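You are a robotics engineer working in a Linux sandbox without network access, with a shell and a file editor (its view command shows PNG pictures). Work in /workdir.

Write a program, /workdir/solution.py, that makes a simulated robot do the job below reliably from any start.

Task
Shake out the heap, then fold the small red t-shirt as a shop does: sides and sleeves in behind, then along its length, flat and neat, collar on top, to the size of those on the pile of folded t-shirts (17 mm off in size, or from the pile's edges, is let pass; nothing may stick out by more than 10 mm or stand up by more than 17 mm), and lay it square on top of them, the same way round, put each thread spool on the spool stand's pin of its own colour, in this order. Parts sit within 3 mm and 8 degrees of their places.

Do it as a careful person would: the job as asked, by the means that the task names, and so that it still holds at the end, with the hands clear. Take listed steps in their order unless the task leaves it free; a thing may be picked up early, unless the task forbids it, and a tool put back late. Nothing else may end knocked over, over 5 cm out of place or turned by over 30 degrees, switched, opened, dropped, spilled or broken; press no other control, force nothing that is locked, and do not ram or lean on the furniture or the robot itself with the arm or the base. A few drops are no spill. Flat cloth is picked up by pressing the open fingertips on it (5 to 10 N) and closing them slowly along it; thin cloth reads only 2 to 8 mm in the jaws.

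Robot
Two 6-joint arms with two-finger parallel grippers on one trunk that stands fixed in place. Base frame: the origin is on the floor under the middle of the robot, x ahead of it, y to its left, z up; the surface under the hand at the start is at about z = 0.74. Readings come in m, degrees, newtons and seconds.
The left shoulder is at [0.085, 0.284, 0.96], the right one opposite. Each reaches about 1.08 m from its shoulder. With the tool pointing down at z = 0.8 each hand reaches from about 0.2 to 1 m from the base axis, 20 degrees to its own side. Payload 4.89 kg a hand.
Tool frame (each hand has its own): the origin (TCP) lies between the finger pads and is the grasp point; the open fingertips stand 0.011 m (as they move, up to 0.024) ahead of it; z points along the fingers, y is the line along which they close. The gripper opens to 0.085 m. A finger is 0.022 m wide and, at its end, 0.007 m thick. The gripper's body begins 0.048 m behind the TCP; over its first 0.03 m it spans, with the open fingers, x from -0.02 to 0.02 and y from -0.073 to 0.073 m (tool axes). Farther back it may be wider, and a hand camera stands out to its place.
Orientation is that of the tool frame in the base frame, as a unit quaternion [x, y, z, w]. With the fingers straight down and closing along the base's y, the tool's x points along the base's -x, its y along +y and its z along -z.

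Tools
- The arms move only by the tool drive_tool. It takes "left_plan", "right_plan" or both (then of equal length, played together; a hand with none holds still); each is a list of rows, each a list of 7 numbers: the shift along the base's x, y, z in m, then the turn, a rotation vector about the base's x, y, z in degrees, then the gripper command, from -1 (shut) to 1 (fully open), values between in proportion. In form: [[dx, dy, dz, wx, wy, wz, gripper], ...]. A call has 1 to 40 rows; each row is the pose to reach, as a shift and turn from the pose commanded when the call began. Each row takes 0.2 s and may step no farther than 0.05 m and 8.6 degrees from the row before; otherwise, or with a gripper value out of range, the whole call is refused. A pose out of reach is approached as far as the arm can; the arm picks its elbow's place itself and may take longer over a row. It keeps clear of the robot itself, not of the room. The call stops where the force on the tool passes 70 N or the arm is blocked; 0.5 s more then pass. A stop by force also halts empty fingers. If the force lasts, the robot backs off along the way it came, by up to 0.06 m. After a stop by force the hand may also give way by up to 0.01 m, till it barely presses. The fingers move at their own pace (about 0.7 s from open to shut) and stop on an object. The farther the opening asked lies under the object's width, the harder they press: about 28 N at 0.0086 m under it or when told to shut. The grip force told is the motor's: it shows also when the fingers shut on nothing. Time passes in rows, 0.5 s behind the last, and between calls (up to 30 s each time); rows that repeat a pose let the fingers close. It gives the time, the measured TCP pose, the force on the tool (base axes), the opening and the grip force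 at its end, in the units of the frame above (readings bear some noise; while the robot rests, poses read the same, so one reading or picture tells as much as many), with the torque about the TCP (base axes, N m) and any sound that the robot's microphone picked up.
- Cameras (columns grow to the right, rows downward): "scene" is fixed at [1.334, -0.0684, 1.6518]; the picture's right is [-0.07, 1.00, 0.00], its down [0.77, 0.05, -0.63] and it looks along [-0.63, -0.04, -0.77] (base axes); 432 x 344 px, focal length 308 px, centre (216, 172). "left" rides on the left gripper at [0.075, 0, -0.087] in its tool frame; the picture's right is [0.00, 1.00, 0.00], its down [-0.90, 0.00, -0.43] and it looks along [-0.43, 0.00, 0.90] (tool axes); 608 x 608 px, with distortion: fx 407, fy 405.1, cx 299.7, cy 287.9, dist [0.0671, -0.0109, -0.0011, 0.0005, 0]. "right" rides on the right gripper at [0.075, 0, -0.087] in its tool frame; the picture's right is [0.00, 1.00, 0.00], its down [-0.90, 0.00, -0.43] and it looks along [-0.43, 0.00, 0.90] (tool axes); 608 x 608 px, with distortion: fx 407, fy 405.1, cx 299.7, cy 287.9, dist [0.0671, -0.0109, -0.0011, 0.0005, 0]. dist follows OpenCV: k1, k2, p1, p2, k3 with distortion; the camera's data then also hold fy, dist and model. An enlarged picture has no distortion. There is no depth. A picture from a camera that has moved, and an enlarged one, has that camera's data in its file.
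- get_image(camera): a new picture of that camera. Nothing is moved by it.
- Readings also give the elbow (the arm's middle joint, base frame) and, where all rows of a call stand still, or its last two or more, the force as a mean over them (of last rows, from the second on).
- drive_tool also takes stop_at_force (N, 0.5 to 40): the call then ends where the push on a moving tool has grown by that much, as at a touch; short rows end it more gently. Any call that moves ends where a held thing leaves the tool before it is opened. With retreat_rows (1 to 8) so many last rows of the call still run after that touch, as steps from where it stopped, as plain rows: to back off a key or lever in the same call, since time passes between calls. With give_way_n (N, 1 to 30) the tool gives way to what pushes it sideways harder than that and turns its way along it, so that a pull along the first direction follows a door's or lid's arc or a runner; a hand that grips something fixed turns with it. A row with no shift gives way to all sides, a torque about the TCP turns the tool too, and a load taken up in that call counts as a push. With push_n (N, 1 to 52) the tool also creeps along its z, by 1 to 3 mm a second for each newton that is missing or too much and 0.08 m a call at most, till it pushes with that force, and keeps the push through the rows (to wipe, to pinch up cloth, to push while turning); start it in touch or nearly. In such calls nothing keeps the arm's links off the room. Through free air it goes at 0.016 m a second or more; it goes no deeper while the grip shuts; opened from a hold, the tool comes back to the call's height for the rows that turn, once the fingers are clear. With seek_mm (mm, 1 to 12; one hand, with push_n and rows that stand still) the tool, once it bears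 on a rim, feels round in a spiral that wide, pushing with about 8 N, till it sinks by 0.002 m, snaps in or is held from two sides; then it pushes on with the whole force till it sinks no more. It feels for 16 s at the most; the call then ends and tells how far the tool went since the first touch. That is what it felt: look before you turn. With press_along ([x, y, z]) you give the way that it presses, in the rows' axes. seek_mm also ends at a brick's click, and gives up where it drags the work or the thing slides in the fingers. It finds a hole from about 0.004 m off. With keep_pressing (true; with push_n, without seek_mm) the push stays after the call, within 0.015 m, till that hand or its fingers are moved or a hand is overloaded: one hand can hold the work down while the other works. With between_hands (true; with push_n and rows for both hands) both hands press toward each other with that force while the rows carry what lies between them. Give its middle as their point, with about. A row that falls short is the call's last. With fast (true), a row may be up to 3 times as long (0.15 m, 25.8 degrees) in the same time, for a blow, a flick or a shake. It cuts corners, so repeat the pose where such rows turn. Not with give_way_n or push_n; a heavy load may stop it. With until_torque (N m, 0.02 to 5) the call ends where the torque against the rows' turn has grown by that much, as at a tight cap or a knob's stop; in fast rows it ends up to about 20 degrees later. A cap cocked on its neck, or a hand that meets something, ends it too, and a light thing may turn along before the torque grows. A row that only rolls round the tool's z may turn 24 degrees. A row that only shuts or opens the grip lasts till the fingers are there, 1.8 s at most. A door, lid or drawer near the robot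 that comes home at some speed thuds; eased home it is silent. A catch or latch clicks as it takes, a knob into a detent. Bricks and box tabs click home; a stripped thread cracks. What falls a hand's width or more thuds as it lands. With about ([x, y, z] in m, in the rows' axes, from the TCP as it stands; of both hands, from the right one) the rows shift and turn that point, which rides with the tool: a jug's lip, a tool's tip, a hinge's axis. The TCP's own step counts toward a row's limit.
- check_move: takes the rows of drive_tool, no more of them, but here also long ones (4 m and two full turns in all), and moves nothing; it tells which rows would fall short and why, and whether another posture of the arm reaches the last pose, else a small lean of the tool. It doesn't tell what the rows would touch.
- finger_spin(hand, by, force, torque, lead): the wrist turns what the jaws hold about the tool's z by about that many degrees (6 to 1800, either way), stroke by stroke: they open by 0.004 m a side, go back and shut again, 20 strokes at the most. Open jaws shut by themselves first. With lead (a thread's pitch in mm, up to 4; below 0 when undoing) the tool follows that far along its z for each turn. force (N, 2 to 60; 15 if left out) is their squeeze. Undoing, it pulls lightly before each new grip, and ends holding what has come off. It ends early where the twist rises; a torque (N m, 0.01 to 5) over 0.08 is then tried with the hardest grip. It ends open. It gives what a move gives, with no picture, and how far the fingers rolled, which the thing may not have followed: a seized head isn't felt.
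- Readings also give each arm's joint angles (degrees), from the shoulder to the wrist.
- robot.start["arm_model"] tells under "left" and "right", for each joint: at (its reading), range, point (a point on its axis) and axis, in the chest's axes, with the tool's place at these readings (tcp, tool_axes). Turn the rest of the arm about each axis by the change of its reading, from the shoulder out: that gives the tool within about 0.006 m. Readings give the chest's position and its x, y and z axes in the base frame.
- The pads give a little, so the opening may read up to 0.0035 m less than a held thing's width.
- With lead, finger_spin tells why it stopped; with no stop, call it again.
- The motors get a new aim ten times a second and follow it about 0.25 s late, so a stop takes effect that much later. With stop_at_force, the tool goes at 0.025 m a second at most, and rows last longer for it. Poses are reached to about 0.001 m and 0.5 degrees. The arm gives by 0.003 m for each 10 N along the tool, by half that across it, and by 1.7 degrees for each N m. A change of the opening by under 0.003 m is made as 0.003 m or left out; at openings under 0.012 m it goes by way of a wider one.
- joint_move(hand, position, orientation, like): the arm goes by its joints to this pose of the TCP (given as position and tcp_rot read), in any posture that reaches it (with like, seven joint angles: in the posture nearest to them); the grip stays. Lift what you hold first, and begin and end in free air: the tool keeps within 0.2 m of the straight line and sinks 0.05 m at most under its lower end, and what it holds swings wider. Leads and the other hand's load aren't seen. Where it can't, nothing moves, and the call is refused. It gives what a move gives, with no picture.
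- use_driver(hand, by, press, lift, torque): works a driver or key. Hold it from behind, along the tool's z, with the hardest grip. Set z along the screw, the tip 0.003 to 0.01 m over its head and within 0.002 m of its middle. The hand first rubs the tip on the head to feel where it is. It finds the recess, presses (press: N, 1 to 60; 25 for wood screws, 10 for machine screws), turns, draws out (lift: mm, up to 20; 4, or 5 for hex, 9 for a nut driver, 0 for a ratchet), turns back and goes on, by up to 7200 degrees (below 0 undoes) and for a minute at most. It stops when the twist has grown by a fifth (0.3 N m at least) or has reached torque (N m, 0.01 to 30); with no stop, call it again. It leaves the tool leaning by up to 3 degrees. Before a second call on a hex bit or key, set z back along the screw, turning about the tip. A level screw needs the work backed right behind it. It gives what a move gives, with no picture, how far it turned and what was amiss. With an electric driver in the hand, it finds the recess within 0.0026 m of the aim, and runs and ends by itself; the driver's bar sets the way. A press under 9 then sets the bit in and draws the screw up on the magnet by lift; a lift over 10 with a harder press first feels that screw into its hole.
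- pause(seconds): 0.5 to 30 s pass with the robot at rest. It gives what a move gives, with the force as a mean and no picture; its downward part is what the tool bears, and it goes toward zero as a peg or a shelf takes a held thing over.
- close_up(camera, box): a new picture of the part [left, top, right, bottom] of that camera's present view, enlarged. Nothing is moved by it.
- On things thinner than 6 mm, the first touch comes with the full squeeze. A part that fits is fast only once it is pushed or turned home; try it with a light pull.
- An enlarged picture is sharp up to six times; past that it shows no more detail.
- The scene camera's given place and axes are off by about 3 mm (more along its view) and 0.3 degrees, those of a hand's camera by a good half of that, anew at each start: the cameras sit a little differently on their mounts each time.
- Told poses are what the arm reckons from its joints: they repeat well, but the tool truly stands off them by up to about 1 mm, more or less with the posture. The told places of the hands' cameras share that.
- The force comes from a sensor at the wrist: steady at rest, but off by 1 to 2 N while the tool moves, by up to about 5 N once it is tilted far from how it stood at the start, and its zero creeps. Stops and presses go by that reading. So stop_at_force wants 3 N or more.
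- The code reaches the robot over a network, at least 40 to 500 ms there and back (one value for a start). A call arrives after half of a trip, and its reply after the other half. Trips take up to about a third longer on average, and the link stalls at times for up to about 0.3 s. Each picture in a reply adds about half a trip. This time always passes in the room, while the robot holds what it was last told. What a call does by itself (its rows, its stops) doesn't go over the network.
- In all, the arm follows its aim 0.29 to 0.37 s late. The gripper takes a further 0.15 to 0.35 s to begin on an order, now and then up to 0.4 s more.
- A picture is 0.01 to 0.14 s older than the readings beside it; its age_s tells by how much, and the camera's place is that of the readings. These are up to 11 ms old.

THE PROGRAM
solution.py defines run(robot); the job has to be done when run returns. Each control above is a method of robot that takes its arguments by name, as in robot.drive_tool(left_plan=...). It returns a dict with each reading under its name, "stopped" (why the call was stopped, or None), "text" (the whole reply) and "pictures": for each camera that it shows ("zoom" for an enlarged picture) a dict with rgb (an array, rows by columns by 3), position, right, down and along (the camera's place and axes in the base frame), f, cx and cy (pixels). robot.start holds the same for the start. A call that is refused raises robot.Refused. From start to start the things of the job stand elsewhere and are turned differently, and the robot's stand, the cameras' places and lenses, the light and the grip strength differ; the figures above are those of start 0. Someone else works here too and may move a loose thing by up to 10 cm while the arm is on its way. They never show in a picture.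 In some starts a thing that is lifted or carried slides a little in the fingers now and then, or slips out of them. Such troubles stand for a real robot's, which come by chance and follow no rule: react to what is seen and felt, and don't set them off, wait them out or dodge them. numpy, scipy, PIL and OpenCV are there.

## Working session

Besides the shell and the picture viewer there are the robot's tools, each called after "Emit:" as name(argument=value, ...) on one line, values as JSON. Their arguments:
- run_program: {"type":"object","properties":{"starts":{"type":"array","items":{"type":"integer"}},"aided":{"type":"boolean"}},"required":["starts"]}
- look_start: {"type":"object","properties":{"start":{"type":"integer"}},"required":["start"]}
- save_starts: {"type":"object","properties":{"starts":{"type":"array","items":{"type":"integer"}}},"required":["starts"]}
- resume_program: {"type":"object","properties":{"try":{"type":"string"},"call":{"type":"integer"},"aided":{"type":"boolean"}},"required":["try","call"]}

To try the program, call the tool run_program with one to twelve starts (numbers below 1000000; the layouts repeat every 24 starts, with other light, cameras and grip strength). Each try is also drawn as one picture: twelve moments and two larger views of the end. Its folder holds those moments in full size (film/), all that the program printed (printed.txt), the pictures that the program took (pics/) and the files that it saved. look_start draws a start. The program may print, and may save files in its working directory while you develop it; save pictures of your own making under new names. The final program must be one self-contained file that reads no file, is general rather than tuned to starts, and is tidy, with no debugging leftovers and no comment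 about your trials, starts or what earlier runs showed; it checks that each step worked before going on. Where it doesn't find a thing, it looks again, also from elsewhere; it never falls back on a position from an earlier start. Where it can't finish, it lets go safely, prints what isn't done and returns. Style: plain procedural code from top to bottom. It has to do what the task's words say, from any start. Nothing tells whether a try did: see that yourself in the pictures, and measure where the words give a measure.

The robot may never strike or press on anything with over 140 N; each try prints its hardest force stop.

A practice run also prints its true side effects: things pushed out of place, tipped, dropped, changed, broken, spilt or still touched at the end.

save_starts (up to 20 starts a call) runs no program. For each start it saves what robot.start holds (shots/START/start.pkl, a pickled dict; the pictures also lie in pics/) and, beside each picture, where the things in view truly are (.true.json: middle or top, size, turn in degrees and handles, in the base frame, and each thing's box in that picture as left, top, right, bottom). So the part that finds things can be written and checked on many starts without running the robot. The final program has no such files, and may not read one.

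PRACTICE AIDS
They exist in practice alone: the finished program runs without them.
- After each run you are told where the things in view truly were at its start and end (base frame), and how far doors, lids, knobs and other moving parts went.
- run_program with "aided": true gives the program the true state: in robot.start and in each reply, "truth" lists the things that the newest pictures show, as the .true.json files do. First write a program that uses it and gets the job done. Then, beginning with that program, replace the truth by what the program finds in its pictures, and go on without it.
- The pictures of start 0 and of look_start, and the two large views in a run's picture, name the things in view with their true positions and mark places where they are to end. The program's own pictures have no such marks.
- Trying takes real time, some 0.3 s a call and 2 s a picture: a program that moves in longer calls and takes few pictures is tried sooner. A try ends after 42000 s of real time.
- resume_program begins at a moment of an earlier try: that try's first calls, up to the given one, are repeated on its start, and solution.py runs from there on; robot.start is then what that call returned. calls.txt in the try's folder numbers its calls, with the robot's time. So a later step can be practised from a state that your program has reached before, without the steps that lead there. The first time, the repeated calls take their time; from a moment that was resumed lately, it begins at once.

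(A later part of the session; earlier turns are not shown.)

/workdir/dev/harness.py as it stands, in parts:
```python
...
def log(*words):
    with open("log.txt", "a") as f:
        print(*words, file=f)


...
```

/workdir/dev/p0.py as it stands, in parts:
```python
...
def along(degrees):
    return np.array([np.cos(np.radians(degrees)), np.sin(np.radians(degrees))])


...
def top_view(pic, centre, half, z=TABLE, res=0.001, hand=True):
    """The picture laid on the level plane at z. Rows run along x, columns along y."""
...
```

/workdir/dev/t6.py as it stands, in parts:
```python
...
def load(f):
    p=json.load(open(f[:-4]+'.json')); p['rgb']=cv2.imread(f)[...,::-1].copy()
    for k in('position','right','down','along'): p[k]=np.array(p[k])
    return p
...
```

View /workdir/runs/009_start1/film.png

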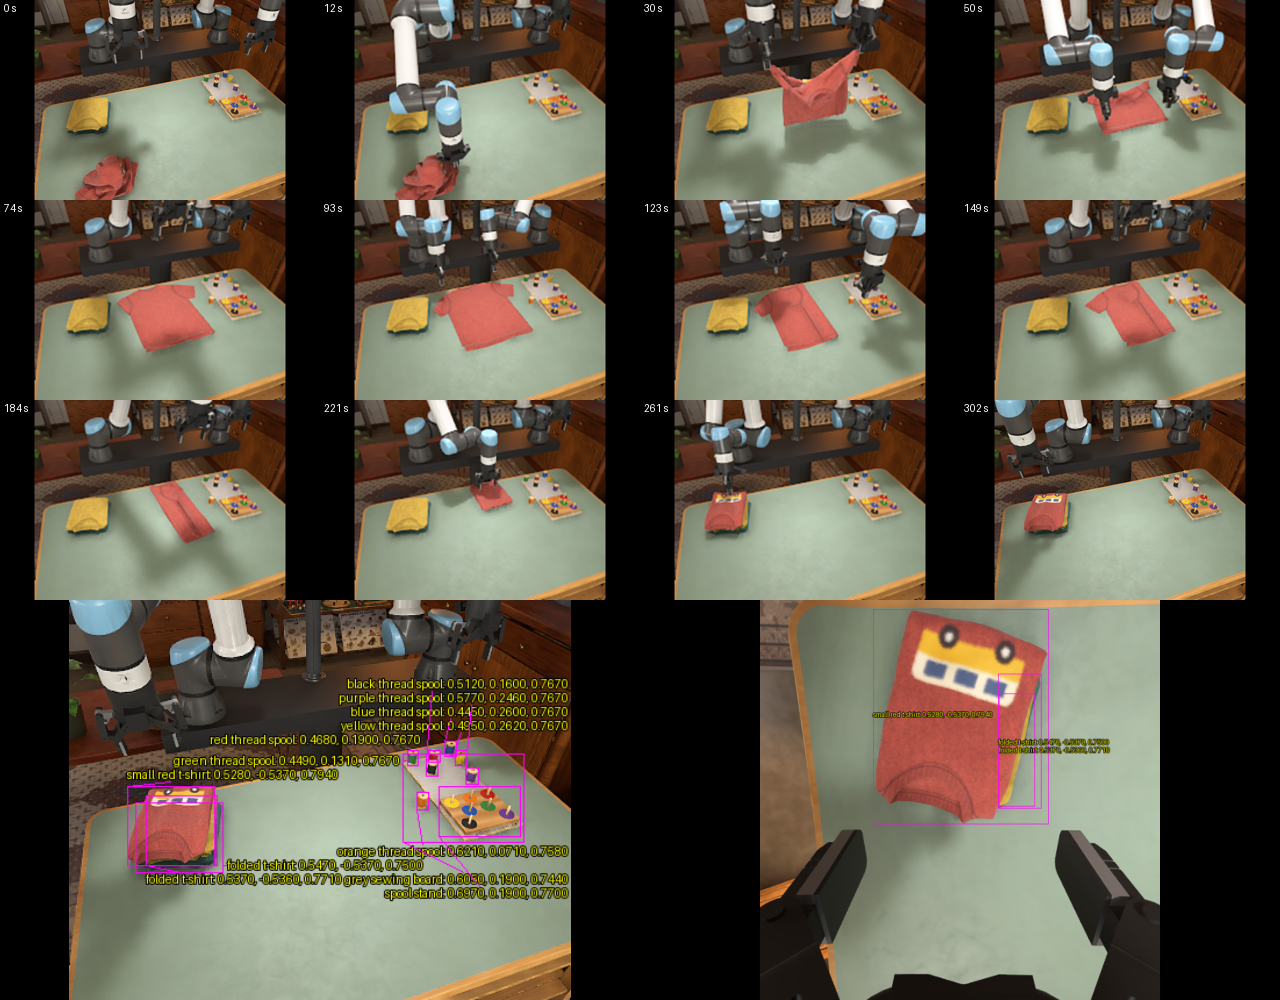

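```bash
cd /workdir; cat > dev/endstate.py <<'E'
import sys,glob,re,json,ast,numpy as np
P=json.load(open('dev/piles.json'))
for d in sorted(glob.glob(f'runs/{sys.argv[1]}_*'),key=lambda d:int(re.findall(r'\d+',d)[-1])):
    s=int(re.findall(r'\d+',d)[-1]); px,py,pa=P[str(s%24)]
    u=np.array([np.cos(np.radians(pa)),np.sin(np.radians(pa))]); v=np.array([-u[1],u[0]])
    ls=[l for l in open(d+'/log.txt') if 'TRUTH' in l]
    for l in ls[-int(sys.argv[2]):]:
        m=re.search(r'own (.*) neck (.*) open (.*) top (.*) corners (.*)',l)
        own,neck,op,top,cor=[ast.literal_eval(x) for x in m.groups()]
        f=lambda p:(int(round((np.array(p[:2])-[px,py])@u*1000)),int(round((np.array(p[:2])-[px,py])@v*1000)))
        print(s,'top',round((top-0.782)*1000),'neck',f(neck),'corners',sorted(f(c) for c in cor),'hem',[f(c) for c in own[:2]],'cuffs',[f(c) for c in own[2:]],op)
E
python3 dev/endstate.py 009 2; grep -B3 -A3 "F=\[[^]]*[0-9][0-9]\.[0-9], " runs/009_start13/log.txt | cut -c1-220 | head -30
```

```text
0 top 39 neck (105, -39) corners [(-110, -75), (-85, 87), (100, -94), (110, 66)] hem [(102, 59), (65, -15)] cuffs [(35, -14), (33, -58)] 0.26
0 top 34 neck (109, -36) corners [(-114, -76), (-85, 88), (109, 68), (110, -91)] hem [(101, 59), (69, -15)] cuffs [(35, -11), (33, -57)] 0.27
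1 top 34 neck (106, -16) corners [(-107, -79), (-103, 79), (104, 73), (106, -85)] hem [(87, 15), (83, -31)] cuffs [(28, 73), (35, -73)] 0.25
1 top 30 neck (110, -17) corners [(-111, -80), (-103, 80), (106, -86), (107, 74)] hem [(87, 14), (84, -31)] cuffs [(28, 74), (35, -73)] 0.26
2 top 38 neck (118, -2) corners [(-115, -67), (-95, 80), (98, 127), (109, -91)] hem [(84, 99), (59, -84)] cuffs [(42, 45), (103, 32)] 0.32
2 top 35 neck (119, -1) corners [(-114, -69), (-87, 86), (96, 127), (110, -91)] hem [(84, 98), (60, -85)] cuffs [(44, 45), (105, 32)] 0.32
3 top 37 neck (119, -6) corners [(-111, -80), (-107, 81), (122, -80), (132, 61)] hem [(56, 27), (47, -19)] cuffs [(62, 57), (49, -61)] 0.27
3 top 30 neck (121, -5) corners [(-113, -79), (-109, 81), (124, -79), (132, 63)] hem [(58, 28), (48, -18)] cuffs [(62, 60), (50, -62)] 0.28
4 top 43 neck (107, -1) corners [(-113, -72), (-108, 84), (100, -80), (107, 76)] hem [(68, 31), (68, -68)] cuffs [(9, 27), (17, -69)] 0.26
4 top 39 neck (109, -3) corners [(-115, -73), (-108, 83), (103, -81), (110, 76)] hem [(71, 31), (70, -71)] cuffs [(9, 29), (19, -71)] 0.27
5 top 33 neck (113, -16) corners [(-103, -84), (-93, 88), (102, -104), (110, 79)] hem [(79, 42), (73, -81)] cuffs [(36, 35), (41, -54)] 0.28
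5 top 32 neck (115, -16) corners [(-105, -85), (-96, 89), (103, -103), (118, 72)] hem [(79, 40), (74, -82)] cuffs [(35, 34), (43, -57)] 0.29
7 top 38 neck (83, 1) corners [(-119, -74), (-113, 77), (83, -77), (91, 70)] hem [(98, 30), (60, -29)] cuffs [(-14, 46), (-12, -67)] 0.24
7 top 32 neck (85, -1) corners [(-121, -74), (-113, 77), (85, -80), (86, 77)] hem [(100, 28), (59, -32)] cuffs [(-13, 47), (-12, -69)] 0.25
8 top 43 neck (118, -17) corners [(-110, -82), (-107, 87), (87, 75), (118, -87)] hem [(46, 34), (33, -20)] cuffs [(50, 61), (39, -50)] 0.28
8 top 35 neck (120, -14) corners [(-110, -83), (-107, 87), (89, 76), (122, -85)] hem [(47, 34), (36, -21)] cuffs [(51, 65), (44, -50)] 0.28
9 top 43 neck (115, -22) corners [(-112, -70), (-101, 85), (108, 67), (119, -82)] hem [(42, 24), (46, 6)] cuffs [(49, 64), (59, -47)] 0.26
9 top 36 neck (118, -21) corners [(-115, -70), (-101, 86), (109, 68), (121, -80)] hem [(45, 27), (48, 4)] cuffs [(50, 68), (61, -48)] 0.27
10 top 40 neck (111, -22) corners [(-112, -71), (-85, 72), (101, -101), (126, 54)] hem [(117, 52), (58, -43)] cuffs [(54, 43), (46, -83)] 0.25
10 top 32 neck (112, -20) corners [(-114, -72), (-84, 74), (95, -105), (119, 67)] hem [(116, 55), (61, -45)] cuffs [(52, 47), (46, -82)] 0.26
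13 top 43 neck (111, -36) corners [(-104, -64), (-84, 87), (84, 69), (120, -88)] hem [(74, 42), (32, -28)] cuffs [(33, 79), (46, -42)] 0.25
13 top 39 neck (117, -35) corners [(-112, -62), (-85, 87), (100, 59), (123, -87)] hem [(75, 43), (33, -30)] cuffs [(32, 81), (49, -40)] 0.26
20 top 45 neck (98, 9) corners [(-107, 85), (-105, -72), (78, 80), (96, -86)] hem [(62, 20), (62, -42)] cuffs [(22, 46), (38, -71)] 0.24
20 top 38 neck (103, 10) corners [(-107, -73), (-107, 85), (82, 81), (101, -82)] hem [(62, 21), (62, -44)] cuffs [(24, 47), (39, -72)] 0.26
```

```bash
cd /workdir; cat > dev/stages.py <<'E'
import sys,glob,re,json,ast,numpy as np
for d in sorted(glob.glob(f'runs/{sys.argv[1]}_*'),key=lambda d:int(re.findall(r'\d+',d)[-1])):
    s=int(re.findall(r'\d+',d)[-1])
    if str(s) not in sys.argv[2].split(','): continue
    ls=[l for l in open(d+'/log.txt') if 'TRUTH' in l]
    for i,l in enumerate(ls):
        if i<int(sys.argv[3]): continue
        m=re.search(r'own (.*) neck (.*) open (.*) top (.*) corners (.*)',l)
        own,neck,op,top,cor=[ast.literal_eval(x) for x in m.groups()]
        f=lambda p:(int(round((p[0]-neck[0])*1000)),int(round((p[1]-neck[1])*1000)))
        print(s,i,'top',top,'neck',neck[:2],'corners',sorted(f(c) for c in cor),'hem',[f(c) for c in own[:2]],'cuffs',[f(c) for c in own[2:]],op)
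E
python3 dev/stages.py 009 1,10,3 4; for s in 0 1 2 3 4 5 7 8 9 10 13 20; do echo -n "$s: "; grep -B1 "^held" runs/009_start$s/log.txt | grep -o "w=[0-9.]*" | sed 's/w=0.00//' | tr '\n' ' '; echo; done
```

```text
1 4 top 0.763 neck [0.405, -0.21] corners [(68, 258), (78, -188), (409, -121), (409, 197)] hem [(409, 197), (406, -122)] cuffs [(69, -145), (61, 250)] 0.95
1 5 top 0.765 neck [0.39, -0.21] corners [(62, 250), (68, -174), (411, 195), (421, -122)] hem [(411, 195), (421, -122)] cuffs [(139, -181), (62, 250)] 0.98
1 6 top 0.762 neck [0.391, -0.203] corners [(0, 79), (67, -175), (420, -123), (420, 111)] hem [(426, 36), (420, -123)] cuffs [(137, -188), (89, -65)] 0.72
1 7 top 0.76 neck [0.394, -0.119] corners [(2, 90), (114, -242), (411, 117), (418, -122)] hem [(414, 43), (418, -122)] cuffs [(107, -235), (90, -56)] 0.74
1 8 top 0.77 neck [0.393, -0.128] corners [(2, 90), (8, -70), (417, 120), (433, -33)] hem [(420, 47), (419, 24)] cuffs [(86, 87), (91, -54)] 0.48
1 9 top 0.779 neck [0.403, -0.129] corners [(-12, 80), (7, -70), (194, 106), (209, -58)] hem [(-4, 15), (-5, -15)] cuffs [(84, 90), (90, -55)] 0.24
1 10 top 0.773 neck [0.404, -0.128] corners [(-11, 83), (12, -75), (196, 106), (210, -58)] hem [(-5, 16), (-6, -15)] cuffs [(85, 89), (89, -56)] 0.25
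1 11 top 0.816 neck [0.637, -0.575] corners [(-222, -14), (-183, 139), (-16, -68), (18, 87)] hem [(-12, 34), (-26, -10)] cuffs [(-56, 104), (-82, -40)] 0.25
1 12 top 0.812 neck [0.64, -0.577] corners [(-229, -12), (-185, 142), (-19, -67), (18, 89)] hem [(-15, 35), (-28, -8)] cuffs [(-59, 107), (-85, -38)] 0.26
3 4 top 0.767 neck [0.544, -0.045] corners [(62, -192), (89, 245), (415, 168), (421, -155)] hem [(415, 168), (421, -155)] cuffs [(50, -167), (85, 234)] 0.95
3 5 top 0.762 neck [0.524, -0.045] corners [(89, -240), (92, 248), (417, 172), (423, -152)] hem [(417, 172), (423, -152)] cuffs [(89, -240), (86, 238)] 0.99
3 6 top 0.764 neck [0.527, -0.04] corners [(-1, 70), (86, -241), (423, 88), (424, -150)] hem [(419, 11), (424, -150)] cuffs [(86, -241), (103, -76)] 0.72
3 7 top 0.762 neck [0.528, 0.026] corners [(-1, 70), (85, -243), (419, -157), (420, 87)] hem [(415, 18), (419, -157)] cuffs [(85, -243), (107, -69)] 0.73
3 8 top 0.769 neck [0.527, 0.018] corners [(-1, 70), (3, -80), (424, 85), (428, -63)] hem [(421, 17), (412, -9)] cuffs [(82, 67), (107, -65)] 0.47
3 9 top 0.776 neck [0.536, 0.021] corners [(0, 69), (2, -81), (223, -82), (226, 82)] hem [(43, 15), (46, -16)] cuffs [(81, 66), (105, -68)] 0.26
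3 10 top 0.819 neck [0.889, -0.39] corners [(-236, 50), (-215, -109), (3, 68), (15, -73)] hem [(-67, 22), (-69, -24)] cuffs [(-66, 53), (-60, -66)] 0.27
3 11 top 0.812 neck [0.891, -0.389] corners [(-240, 49), (-219, -110), (1, 69), (15, -73)] hem [(-67, 23), (-70, -24)] cuffs [(-68, 55), (-61, -67)] 0.28
10 4 top 0.764 neck [0.41, -0.052] corners [(73, 255), (75, -193), (407, -131), (412, 191)] hem [(412, 191), (404, -119)] cuffs [(73, -159), (68, 245)] 0.94
10 5 top 0.771 neck [0.395, -0.054] corners [(70, 259), (106, -226), (409, 192), (420, -120)] hem [(409, 192), (411, -118)] cuffs [(108, -226), (64, 250)] 0.99
10 6 top 0.767 neck [0.393, -0.045] corners [(-6, 71), (106, -231), (418, 106), (424, -121)] hem [(423, 30), (414, -120)] cuffs [(107, -232), (90, -78)] 0.71
10 7 top 0.76 neck [0.393, 0.02] corners [(-5, 71), (108, -244), (414, 108), (429, -127)] hem [(418, 36), (418, -127)] cuffs [(100, -236), (93, -72)] 0.74
10 8 top 0.764 neck [0.393, 0.012] corners [(-6, 70), (6, -80), (418, 107), (428, -56)] hem [(422, 35), (412, 10)] cuffs [(81, 64), (94, -69)] 0.48
10 9 top 0.778 neck [0.404, 0.012] corners [(-11, 72), (8, -87), (195, 86), (210, -68)] hem [(-4, 8), (5, -23)] cuffs [(79, 64), (93, -70)] 0.24
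10 10 top 0.773 neck [0.404, 0.012] corners [(-10, 73), (9, -88), (198, 85), (212, -67)] hem [(-4, 9), (5, -23)] cuffs [(80, 64), (93, -70)] 0.24
10 11 top 0.822 neck [0.69, -0.373] corners [(-214, -80), (-207, 65), (1, -80), (4, 77)] hem [(-4, 74), (-50, -29)] cuffs [(-66, 56), (-56, -70)] 0.25
10 12 top 0.814 neck [0.691, -0.371] corners [(-217, -83), (-208, 66), (-6, 87), (-5, -87)] hem [(-7, 75), (-47, -32)] cuffs [(-69, 58), (-57, -71)] 0.26
0: 21 29 44 68 81 23 23 29 23 29 23 68 47 52 
1: 20 32 36 32 36 24 24 28 24 24 60 20 41 48 43 48 
2: 19 43 31 67 43 43 31 48 53 19 24 12 17 24 43 
3: 15 40 27 25 25 27 32 25 27 55 60 20 27 47 25 53 
4: 19 33 30 70 41 30 22 33 48 30 22 15 41 48 
5: 17 61 41 23 23 29 32 49 32 32 52 41 49 72 64 55 49 
7: 20 32 32 53 40 20 25 35 40 25 53 40 27 53 
8: 24 49 28 32 32 24 28 49 24 32 63 18 24 59 24 49 
9: 36 68 40 48 24 28 36 44 24 20 24 44 40 52 
10: 23 43 29 68 36 23 20 29 23 36 43 20 49 52 32 36 
13: 23 43 27 70 55 31 27 27 35 23 23 62 62 59 
20: 34 30 34 27 34 23 27 34 34 49 61 19 23 27 23 57 
```

```bash
cd /workdir; python3 dev/grid.py 009 Ehang,Flaid,Jend 3 620 1 3,4,10
```

```text
(no output)
```

View /workdir/view/m.png

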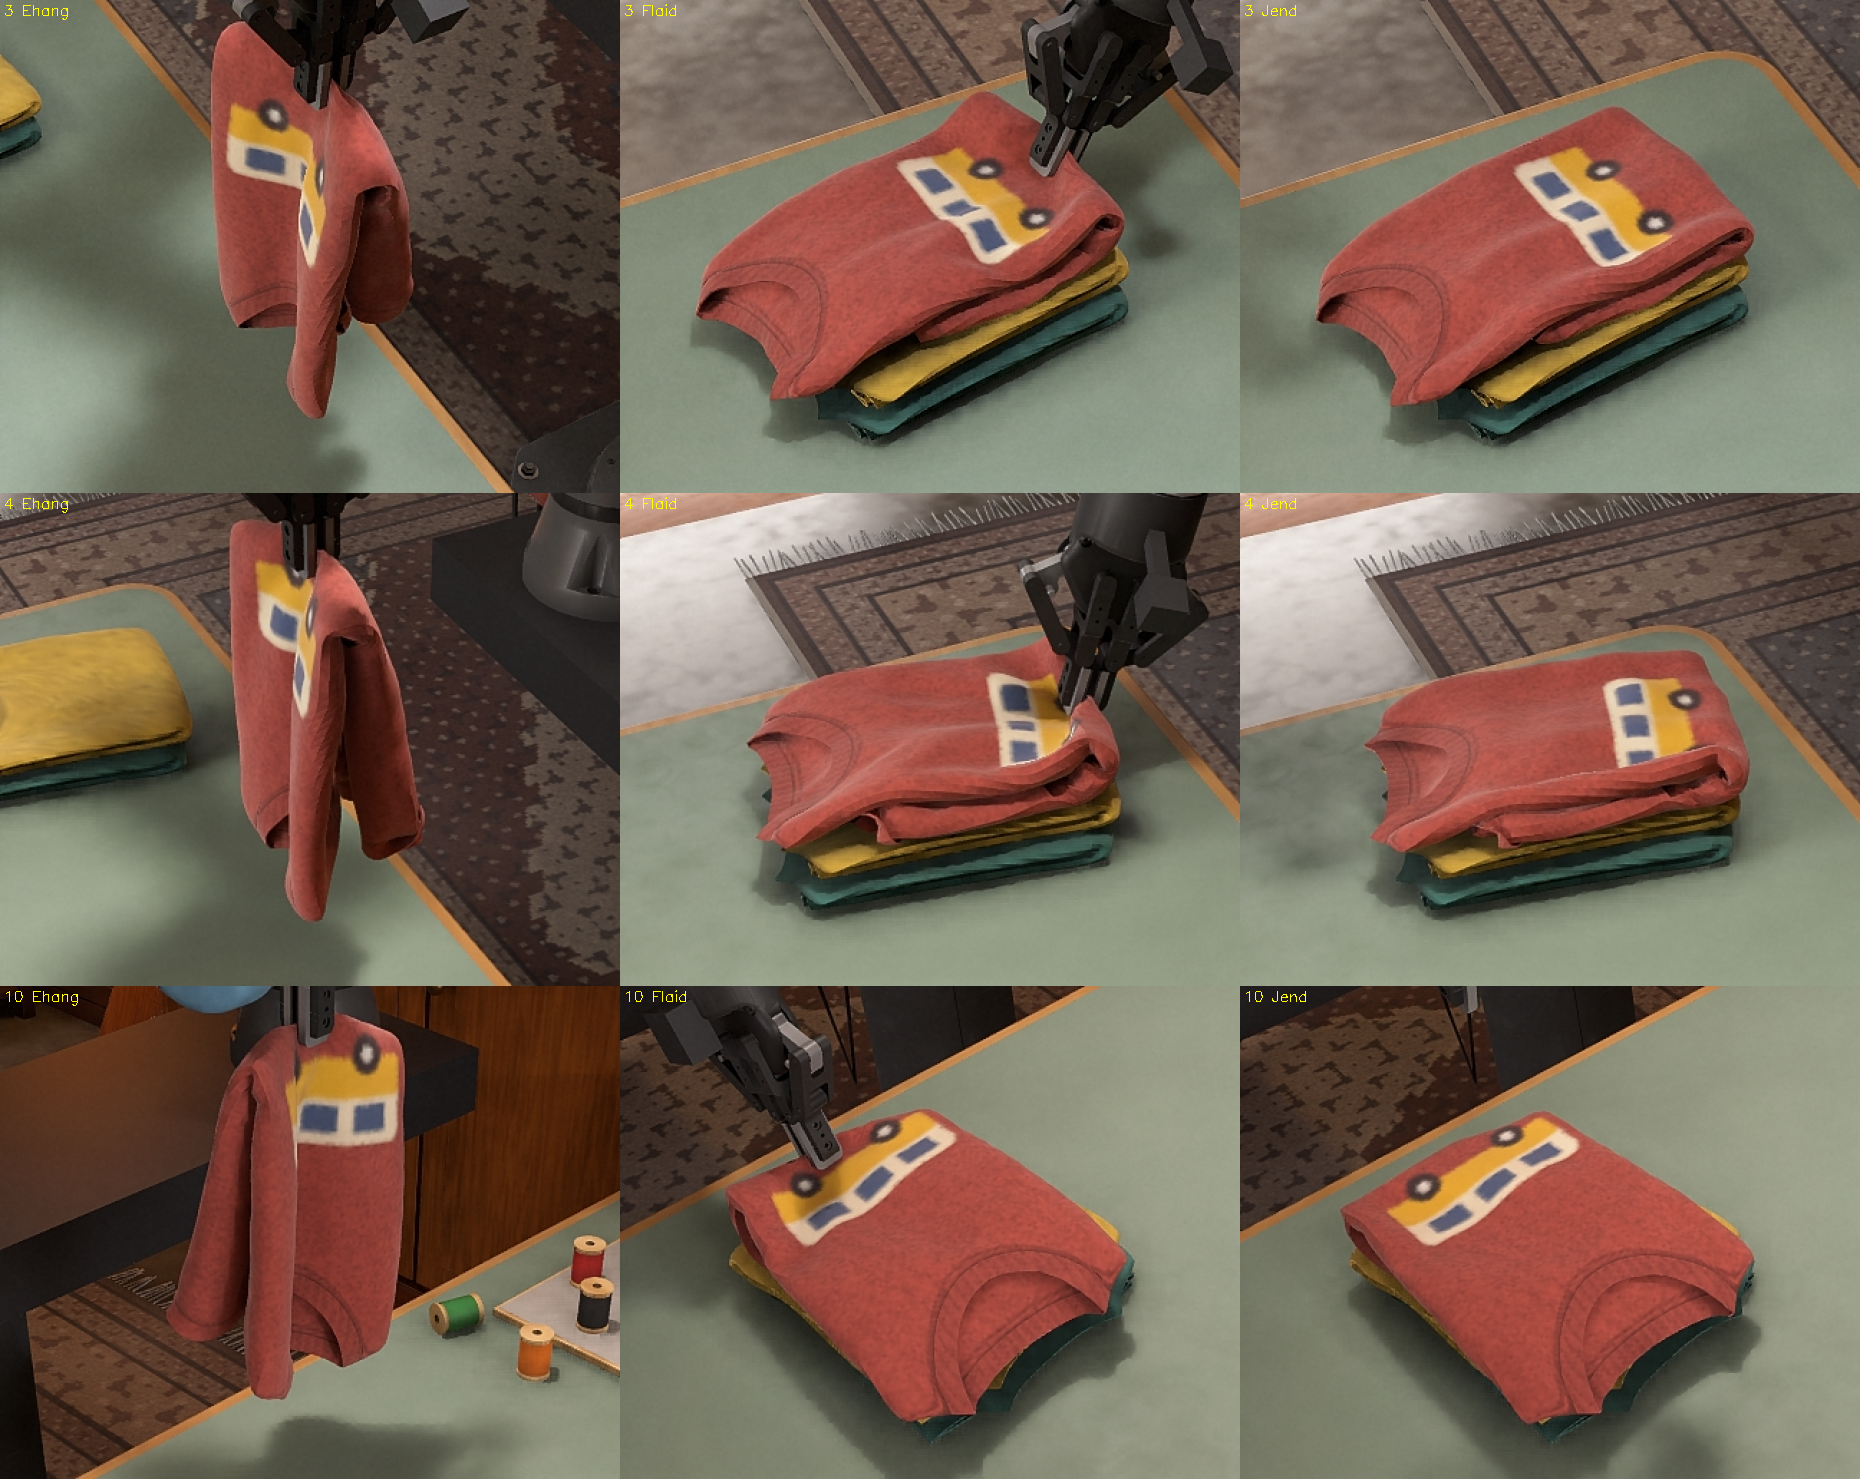

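```bash
cd /workdir; for s in 0 13; do grep -A7 "^shift" runs/009_start$s/log.txt | cut -c1-330; done; python3 - <<'E'
import re,glob
for d in sorted(glob.glob('runs/009_*'))[:3]:
    t=0;out=[]
    for l in open(d+'/log.txt'):
        m=re.search(r'real=(\d+)',l)
        if m: t+=int(m.group(1))
        if 'TRUTH' in l: out.append(t)
    print(d,out,t)
E
python3 dev/grid.py 009 5hang 4 480 1
```

```text
shift 0.06
#50 drive_tool t=130.0 real=3 rows=13 l[0.8198, -0.0426, 0.8463] w=0.0000 F=[-0.1, -0.4, 0.1] r[0.5739, -0.0532, 0.8454] w=0.0000 F=[-0.4, -0.2, 1.2] 
#51 drive_tool t=131.2 real=5 rows=2 l[0.8203, -0.0425, 0.7863] w=0.0000 F=[0.3, -0.3, 0.6] r[0.5737, -0.053, 0.7851] w=0.0000 F=[-0.7, -0.8, 0.9] 
#52 drive_tool t=132.9 real=22 rows=4 l[0.8197, -0.0424, 0.78] w=0.0000 F=[0.1, -0.2, -0.2] r[0.574, -0.0533, 0.7796] w=0.0000 F=[-0.8, -0.2, 1.0] 
#53 drive_tool t=134.5 real=23 rows=4 l[0.8197, 0.0182, 0.7728] w=0.0000 F=[-0.3, -0.2, 0.4] r[0.5737, 0.0067, 0.7767] w=0.0000 F=[-0.2, -0.5, 0.4] 
#54 drive_tool t=135.7 real=1 rows=2 l[0.8197, 0.0177, 0.8527] w=0.0000 F=[-0.2, -0.3, -0.3] r[0.5741, 0.0066, 0.8565] w=0.0000 F=[-0.1, 0.1, -0.1] 
#55 drive_tool t=139.1 real=3 rows=12 l[0.4503, 0.3242, 1.0498] w=0.0853 F=[0.3, -0.2, -0.2] r[0.7082, -0.1161, 1.1846] w=0.0853 F=[0.0, 0.0, 0.6] 
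#56 get_image t=None real=1 {'camera': 'right'}
shift 0.06
#50 drive_tool t=141.8 real=4 rows=12 l[0.7755, 0.1161, 0.8455] w=0.0000 F=[-0.3, 0.1, 0.1] r[0.5346, 0.1143, 0.8459] w=0.0000 F=[0.1, 0.1, 0.0] 
#51 drive_tool t=144.1 real=24 rows=2 l[0.7746, 0.1158, 0.7858] w=0.0000 F=[0.2, -0.3, 0.4] r[0.5349, 0.1143, 0.7857] w=0.0000 F=[0.4, 0.4, 0.4] 
#52 drive_tool t=146.0 real=31 rows=4 l[0.7745, 0.1158, 0.78] w=0.0000 F=[-0.1, -0.3, 0.2] r[0.5351, 0.1142, 0.78] w=0.0000 F=[-0.1, 0.4, 0.4] 
#53 drive_tool t=148.0 real=34 rows=5 l[0.7749, 0.1761, 0.771] w=0.0000 F=[0.2, -0.8, 0.4] r[0.535, 0.1739, 0.7716] w=0.0000 F=[0.0, -0.3, 0.2] 
#54 drive_tool t=149.4 real=19 rows=2 l[0.7753, 0.1759, 0.8513] w=0.0000 F=[-0.5, 0.4, -0.4] r[0.5348, 0.174, 0.8512] w=0.0000 F=[0.4, 0.0, 0.1] 
#55 drive_tool t=152.8 real=8 rows=11 l[0.4499, 0.4893, 1.05] w=0.0850 F=[0.0, -0.3, -0.7] r[0.652, 0.0296, 1.1855] w=0.0846 F=[0.4, 0.2, -0.4] 
#56 get_image t=None real=1 {'camera': 'right'}
runs/009_start0 [0, 4, 117, 440, 794, 1026, 1323, 1381, 1782, 2051, 2323, 2694, 3017] 3017
runs/009_start1 [0, 4, 124, 463, 820, 1077, 1416, 1687, 2070, 2428, 2774, 3110, 3306] 3307
runs/009_start10 [0, 4, 105, 427, 734, 1092, 1414, 1663, 2042, 2366, 2678, 2991, 3203] 3203
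```

View /workdir/view/m.png

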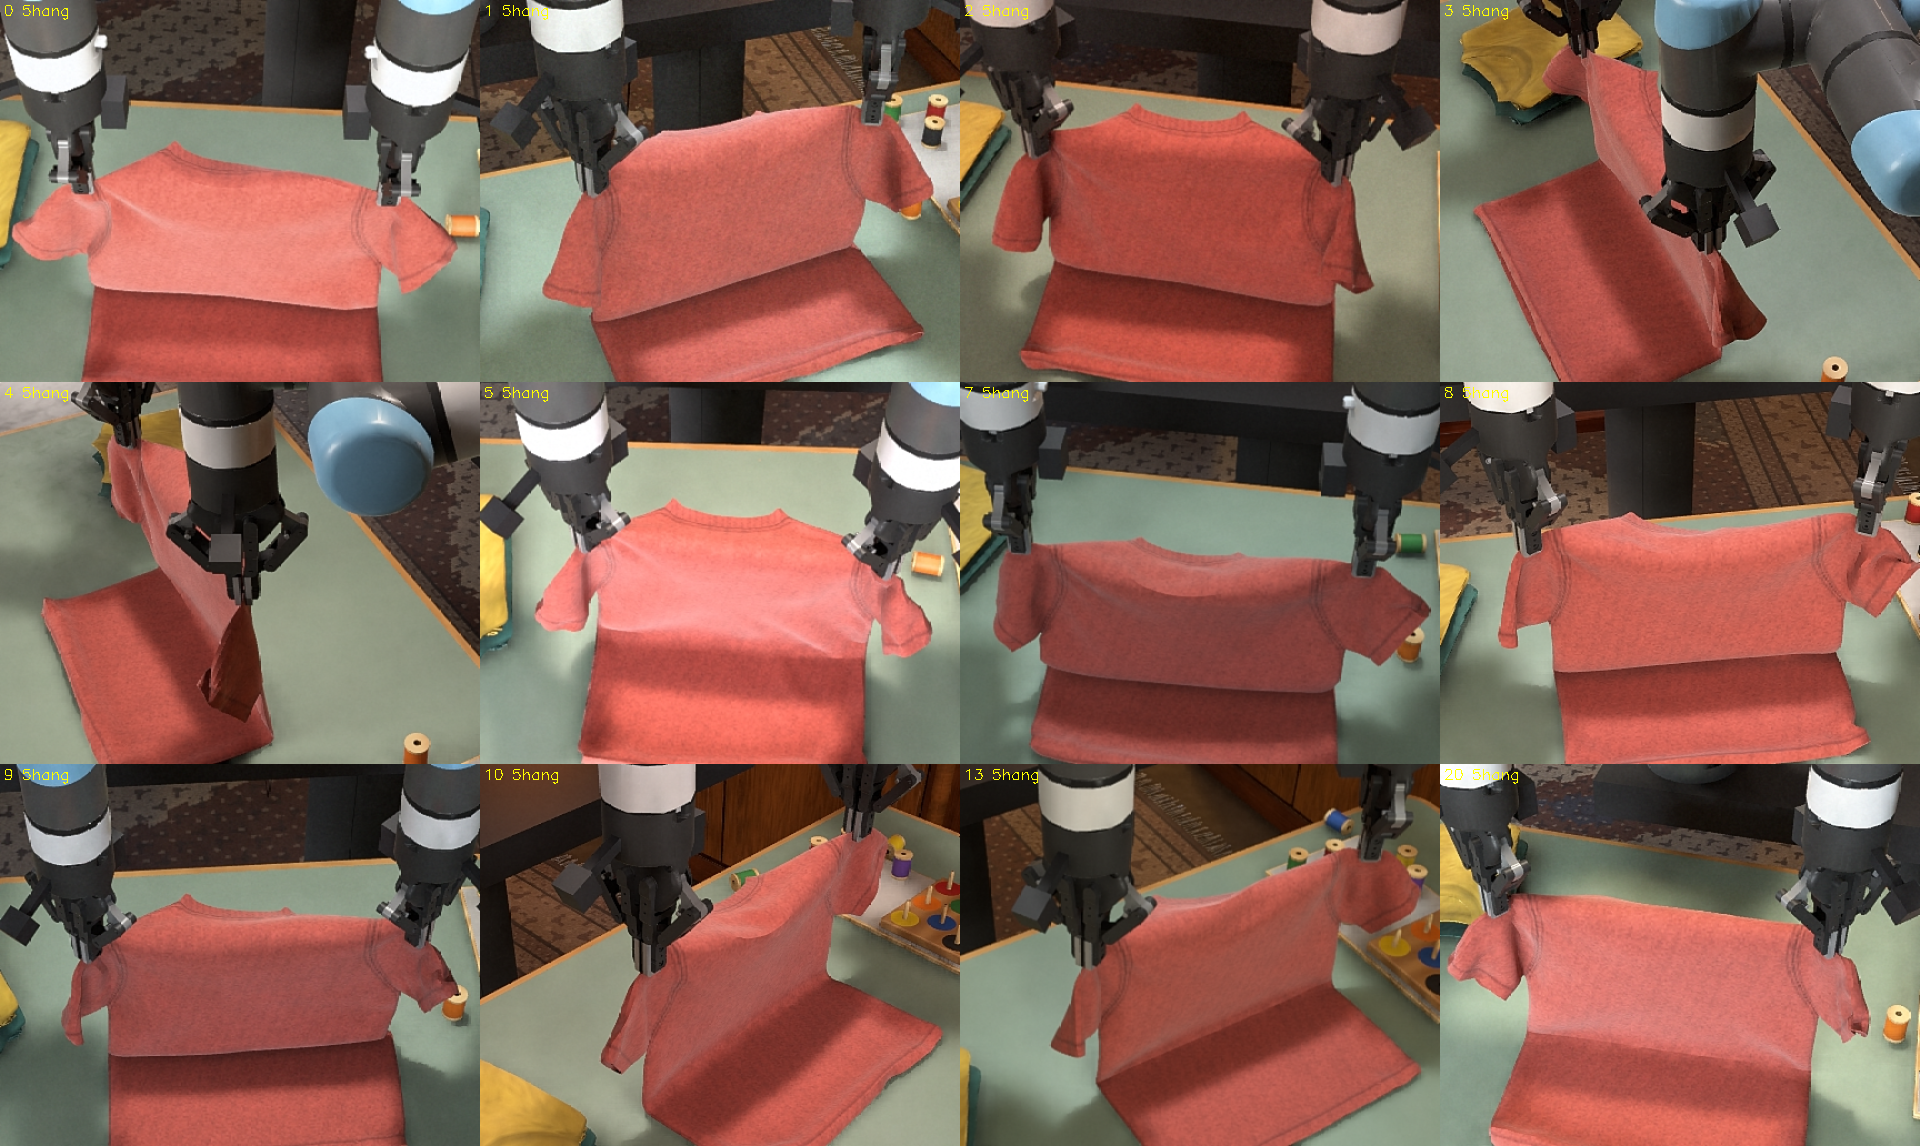

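```bash
cd /workdir; cat dev/t6.py dev/fake.py; grep -il "short\|blocked\|stopped" runs/009_start*/log.txt; grep -ih "short\|blocked\|stopped" runs/009_start*/log.txt | grep -v "pat\|grew\|touch" | cut -c1-330 | head -20; ls runs/009_start1/pics | grep -v json | tr '\n' ' '; cat runs/009_start1/pics/136_right.json
```

```text
import json,glob,numpy as np
exec(open('dev/p0.py').read()+open('dev/p1.py').read())
def load(f):
    p=json.load(open(f[:-4]+'.json')); p['rgb']=cv2.imread(f)[...,::-1].copy()
    for k in('position','right','down','along'): p[k]=np.array(p[k])
    return p
if __name__=='__main__':
    for s,i in((3,3),(4,3),(4,4),(1,4)):
        f=sorted(glob.glob(f'runs/007_start{s}/pics/*_right.png'))[i+1]; p=load(f)
        if s==3:
            dark=p['rgb'].max(-1)<75
            for row in range(340,608,30):
                c=np.flatnonzero(dark[row]); l=c[c<200]; r=c[c>400]
                print('y %.2f'%((row-p['cy'])/p['f']), '%.2f'%((l.max()-p['cx'])/p['f']) if len(l) else None, '%.2f'%((r.min()-p['cx'])/p['f']) if len(r) else None)
        v=top_view(p,(0.7 if s==3 else 0.58,-0.05 if s==3 else -0.15),0.36,0.745,0.001,False); m=largest(red_mask(v),v,0.002)
        c=cv2.approxPolyDP((outline(m,v)*1000).astype(np.float32),5,True)[:,0]
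        print(s,f,(c-[c[:,0].min(),(c[c[:,0]>c[:,0].min()+300][:,1].min()+c[c[:,0]>c[:,0].min()+300][:,1].max())/2]).round().astype(int).tolist(), area(m,v))
"""Dry run of solution.py against a kinematic stub, to catch slips before a slow try."""
import sys,pickle,json,os,numpy as np,cv2
from scipy.spatial.transform import Rotation as R
class Refused(Exception): pass
class Fake:
    Refused=Refused
    def __init__(s,n):
        s.start=pickle.load(open(f'/workdir/shots/{n}/start.pkl','rb'))
        s.truth=json.load(open(f'/workdir/shots/{n}/pics/000_scene.true.json'))['things']
        s.start['truth']=s.truth
        s.st={k:v for k,v in s.start.items() if k not in('pictures','arm_model')}
        s.poly=None
    def drive_tool(s,**kw):
        lim=(0.15,25.8) if kw.get('fast') else (0.05,8.6)
        for h in('left','right'):
            pl=kw.get(h+'_plan')
            if not pl: continue
            json.dumps(pl); assert 1<=len(pl)<=40
            prev=np.zeros(7)
            for i,row in enumerate(np.array(pl)):
                if np.linalg.norm(row[:3]-prev[:3])>lim[0]+1e-9 or np.degrees((R.from_rotvec(row[3:6],degrees=True)*R.from_rotvec(prev[3:6],degrees=True).inv()).magnitude())>lim[1]: raise Refused(f'row {i} too long {row-prev}')
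                prev=row
            s.st[h+'_position']=list(np.round(np.array(s.st[h+'_position'])+prev[:3],4))
            s.st[h+'_tcp_rot']=list((R.from_rotvec(prev[3:6],degrees=True)*R.from_quat(s.st[h+'_tcp_rot'])).as_quat())
            s.st[h+'_width']=max(0.0035,(prev[6]+1)*0.0425)
        s.st['time_s']=round(s.st['time_s']+0.2*len(kw.get('left_plan') or kw.get('right_plan'))+0.7,1)
        return dict(s.st,pictures={})
    def check_move(s,**kw): return dict(text='ok',pictures={})
    def pause(s,**kw): return dict(s.st,pictures={})
    def close_up(s,**kw): return dict(s.st,pictures={'zoom':s.start['pictures']['scene']})
    def get_image(s,camera):
        if camera=='scene': return dict(s.st,pictures=s.start['pictures'])
        p=dict(s.start['pictures'][camera]); r=R.from_quat(s.st[camera+'_tcp_rot'])
        p['position']=np.array(s.st[camera+'_position'])+r.apply([0.075,0,-0.087]); p['right']=r.apply([0,1,0]); p['down']=r.apply([-0.903,0,-0.43]); p['along']=r.apply([-0.43,0,0.903])
        im=np.zeros((608,608,3),np.uint8)+np.array([150,170,150],np.uint8)
        b=[x for x in s.truth if 'board' in x['name']][0]['centre']; near,yc=b[0]-0.225,b[1]-0.39; cx=max(near+0.03,0.36)
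        sh=[x for x in s.truth if 'red t-' in x['name']][0]
        s.k=getattr(s,'k',0)+1
        if s.k==1: P=np.array(sh['corners'])[:,:2]
        elif s.k==2: P=np.array([[0,0.02],[0.05,-0.02],[0.1,-0.24],[0,-0.2]])+[min(near+0.4,0.85),yc+0.1]
        else:
            H=np.array([[0.015,0],[0,0.05],[0.045,0.15],[0.105,0.245],[0.185,0.2],[0.18,0.162],[0.41,0.162]]); P=np.vstack([H,H[::-1]*[1,-1]])+[cx-(0.06 if s.k==3 else 0),yc]
            sh['own_corners']=[[cx+.38,yc+.147,.74],[cx+.38,yc-.147,.74],[cx+.1,yc-.235,.74],[cx+.1,yc+.235,.74]]
        sys.path.insert(0,'/workdir/dev'); from cam import project
        cv2.fillPoly(im,[project(p,np.c_[P,np.full(len(P),0.743)]).astype(np.int32)],(190,80,70))
        p['rgb']=im
        return dict(s.st,pictures={camera:p})
if __name__=='__main__':
    import io,contextlib,traceback
    src=open('/workdir/solution.py').read(); os.makedirs('/tmp/fake',exist_ok=True); os.chdir('/tmp/fake')
    for n in map(int,sys.argv[1:]):
        g={}; exec(compile(src,'/workdir/solution.py','exec'),g); f=Fake(n); buf=io.StringIO()
        try:
            with contextlib.redirect_stdout(buf): g['run'](f)
            print(n,'ok',f.st['time_s'],buf.getvalue()[-100:])
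        except Exception: print(n,buf.getvalue()[-150:]); traceback.print_exc(limit=-3)
runs/009_start0/log.txt
runs/009_start1/log.txt
runs/009_start10/log.txt
runs/009_start13/log.txt
runs/009_start2/log.txt
runs/009_start20/log.txt
runs/009_start3/log.txt
runs/009_start4/log.txt
runs/009_start5/log.txt
runs/009_start7/log.txt
runs/009_start8/log.txt
runs/009_start9/log.txt
#80 drive_tool t=202.3 real=42 rows=1 r[0.5261, -0.1091, 0.7592] w=0.0853 F=[-0.3, 0.1, 5.3] stopped in row 1 (right hand): the force on the tool changed by as much as was asked; the commanded pose now lies on the row's line, as far along as the tool got
#84 drive_tool t=208.4 real=37 rows=1 r[0.5806, -0.1084, 0.7602] w=0.0853 F=[-1.6, -0.6, 5.5] stopped in row 1 (right hand): the force on the tool changed by as much as was asked; the commanded pose now lies on the row's line, as far along as the tool got
#92 drive_tool t=220.3 real=44 rows=1 r[0.6949, -0.1065, 0.7602] w=0.0853 F=[-1.1, -0.6, 4.1] stopped in row 1 (right hand): the force on the tool changed by as much as was asked; the commanded pose now lies on the row's line, as far along as the tool got
#110 drive_tool t=253.6 real=54 rows=1 r[0.5802, -0.4589, 0.801] w=0.0853 F=[-1.6, 0.1, 5.4] stopped in row 1 (right hand): the force on the tool changed by as much as was asked; the commanded pose now lies on the row's line, as far along as the tool got
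#114 drive_tool t=259.7 real=55 rows=1 r[0.6337, -0.4571, 0.8021] w=0.0853 F=[-1.4, -1.2, 4.5] stopped in row 1 (right hand): the force on the tool changed by as much as was asked; the commanded pose now lies on the row's line, as far along as the tool got
#118 drive_tool t=265.7 real=55 rows=1 r[0.6935, -0.4594, 0.8038] w=0.0861 F=[-1.5, -0.6, 5.1] stopped in row 1 (right hand): the force on the tool changed by as much as was asked; the commanded pose now lies on the row's line, as far along as the tool got
#80 drive_tool t=217.2 real=52 rows=1 r[0.4195, -0.12, 0.7591] w=0.0853 F=[-1.1, 0.2, 4.6] stopped in row 1 (right hand): the force on the tool changed by as much as was asked; the commanded pose now lies on the row's line, as far along as the tool got
#84 drive_tool t=224.0 real=44 rows=1 r[0.4725, -0.1159, 0.761] w=0.0853 F=[-1.8, -0.5, 5.3] stopped in row 1 (right hand): the force on the tool changed by as much as was asked; the commanded pose now lies on the row's line, as far along as the tool got
#88 drive_tool t=230.8 real=48 rows=1 r[0.5339, -0.1098, 0.7619] w=0.0853 F=[-1.6, -0.6, 4.3] stopped in row 1 (right hand): the force on the tool changed by as much as was asked; the commanded pose now lies on the row's line, as far along as the tool got
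#92 drive_tool t=237.7 real=49 rows=1 r[0.5884, -0.1064, 0.7602] w=0.0853 F=[-1.4, -1.2, 4.3] stopped in row 1 (right hand): the force on the tool changed by as much as was asked; the commanded pose now lies on the row's line, as far along as the tool got
#110 drive_tool t=276.2 real=32 rows=1 r[0.4533, -0.5177, 0.8011] w=0.0853 F=[-1.5, -0.1, 4.9] stopped in row 1 (right hand): the force on the tool changed by as much as was asked; the commanded pose now lies on the row's line, as far along as the tool got
#114 drive_tool t=283.1 real=30 rows=1 r[0.5075, -0.5293, 0.8036] w=0.0853 F=[-1.0, 0.5, 4.5] stopped in row 1 (right hand): the force on the tool changed by as much as was asked; the commanded pose now lies on the row's line, as far along as the tool got
#118 drive_tool t=289.9 real=26 rows=1 r[0.5657, -0.5424, 0.8041] w=0.0855 F=[-1.1, 0.4, 4.6] stopped in row 1 (right hand): the force on the tool changed by as much as was asked; the commanded pose now lies on the row's line, as far along as the tool got
#122 drive_tool t=297.0 real=24 rows=1 r[0.6192, -0.5552, 0.8004] w=0.0853 F=[-1.1, 0.3, 3.3] stopped in row 1 (right hand): the force on the tool changed by as much as was asked; the commanded pose now lies on the row's line, as far along as the tool got
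#84 drive_tool t=206.9 real=53 rows=1 r[0.4746, 0.0093, 0.7613] w=0.0851 F=[0.6, -0.5, 3.8] stopped in row 1 (right hand): the force on the tool changed by as much as was asked; the commanded pose now lies on the row's line, as far along as the tool got
#88 drive_tool t=212.6 real=48 rows=1 r[0.5351, 0.0129, 0.7619] w=0.0851 F=[-0.3, -0.7, 3.9] stopped in row 1 (right hand): the force on the tool changed by as much as was asked; the commanded pose now lies on the row's line, as far along as the tool got
#92 drive_tool t=218.3 real=50 rows=1 r[0.5906, 0.0179, 0.76] w=0.0851 F=[0.0, 0.4, 4.3] stopped in row 1 (right hand): the force on the tool changed by as much as was asked; the commanded pose now lies on the row's line, as far along as the tool got
#110 drive_tool t=249.7 real=37 rows=1 r[0.4927, -0.3801, 0.8014] w=0.0851 F=[-0.1, 0.7, 3.9] stopped in row 1 (right hand): the force on the tool changed by as much as was asked; the commanded pose now lies on the row's line, as far along as the tool got
#114 drive_tool t=255.3 real=37 rows=1 r[0.5477, -0.3703, 0.8034] w=0.0857 F=[0.7, 0.7, 5.1] stopped in row 1 (right hand): the force on the tool changed by as much as was asked; the commanded pose now lies on the row's line, as far along as the tool got
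#118 drive_tool t=261.2 real=37 rows=1 r[0.6065, -0.3621, 0.8047] w=0.0857 F=[0.2, 0.3, 5.3] stopped in row 1 (right hand): the force on the tool changed by as much as was asked; the commanded pose now lies on the row's line, as far along as the tool got
000_left.png 000_right.png 000_scene.png 001_scene.png 004_right.png 013_right.png 026_right.png 038_right.png 045_zoom.png 050_right.png 062_zoom.png 067_right.png 077_right.png 088_zoom.png 093_right.png 099_zoom.png 103_right.png 123_right.png 129_zoom.png 133_zoom.png 136_right.png 137_zoom.png 157_right.png 158_zoom.png {"position": [0.5365, -0.5379, 1.1411], "right": [0.0011, 1.0, 0.0006], "down": [0.9747, -0.0012, 0.2235], "along": [0.2235, 0.0003, -0.9747], "f": 407.0, "cx": 299.7, "cy": 287.9, "fy": 405.1, "dist": [0.0671, -0.0109, -0.0011, 0.0005, 0], "model": "radial", "age_s": 0.02}
```

```bash
cd /workdir; cat > dev/t7.py <<'E'
exec(open('dev/t6.py').read().split("if __name__")[0])
import re
P=json.load(open('dev/piles.json'))
ims=[]
for d in sorted(glob.glob('runs/009_*'))+sorted(glob.glob('shots/*')):
    s=re.findall(r'\d+',d)[-1]; px,py,pa=P[str(int(s)%24)]
    for f in sorted(glob.glob(d+'/pics/*_right.png'))[:8]:
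        p=load(f); v=top_view(p,(px,py),0.16,0.775,0.001)
        R=np.array([[px,py]])+np.array([[a*.1145,b*.0945] for a,b in((1,1),(1,-1),(-1,-1),(-1,1))])@np.array([along(pa),along(pa+90)])
        q=((R-v['origin'])/0.001).astype(int)
        if not all(v['seen'][a,b] for a,b in q): continue
        im=v['rgb'].copy(); cv2.polylines(im,[q[:,::-1].copy()],True,(0,0,255)); cv2.putText(im,f.replace('runs/','').replace('pics/','')[-24:]+str(np.round(p['position'][:2]-[px,py],2)),(2,12),0,0.36,(255,255,255)); ims.append(im); break
print(len(ims))
ims=ims[:10]
while len(ims)%5: ims.append(ims[0]*0)
cv2.imwrite('view/m.png',np.vstack([np.hstack(ims[i:i+5]) for i in range(0,len(ims),5)])[...,::-1])
E
python3 dev/t7.py
```

```text
0Traceback (most recent call last):
  File "/workdir/dev/t7.py", line 16, in <module>
    cv2.imwrite('view/m.png',np.vstack([np.hstack(ims[i:i+5]) for i in range(0,len(ims),5)])[...,::-1])
                             ~~~~~~~~~^^^^^^^^^^^^^^^^^^^^^^^^^^^^^^^^^^^^^^^^^^^^^^^^^^^^^^
    return _nx.concatenate(arrs, 0, dtype=dtype, casting=casting)
           ~~~~~~~~~~~~~~~^^^^^^^^^^^^^^^^^^^^^^^^^^^^^^^^^^^^^^^
ValueError: need at least one array to concatenate
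```

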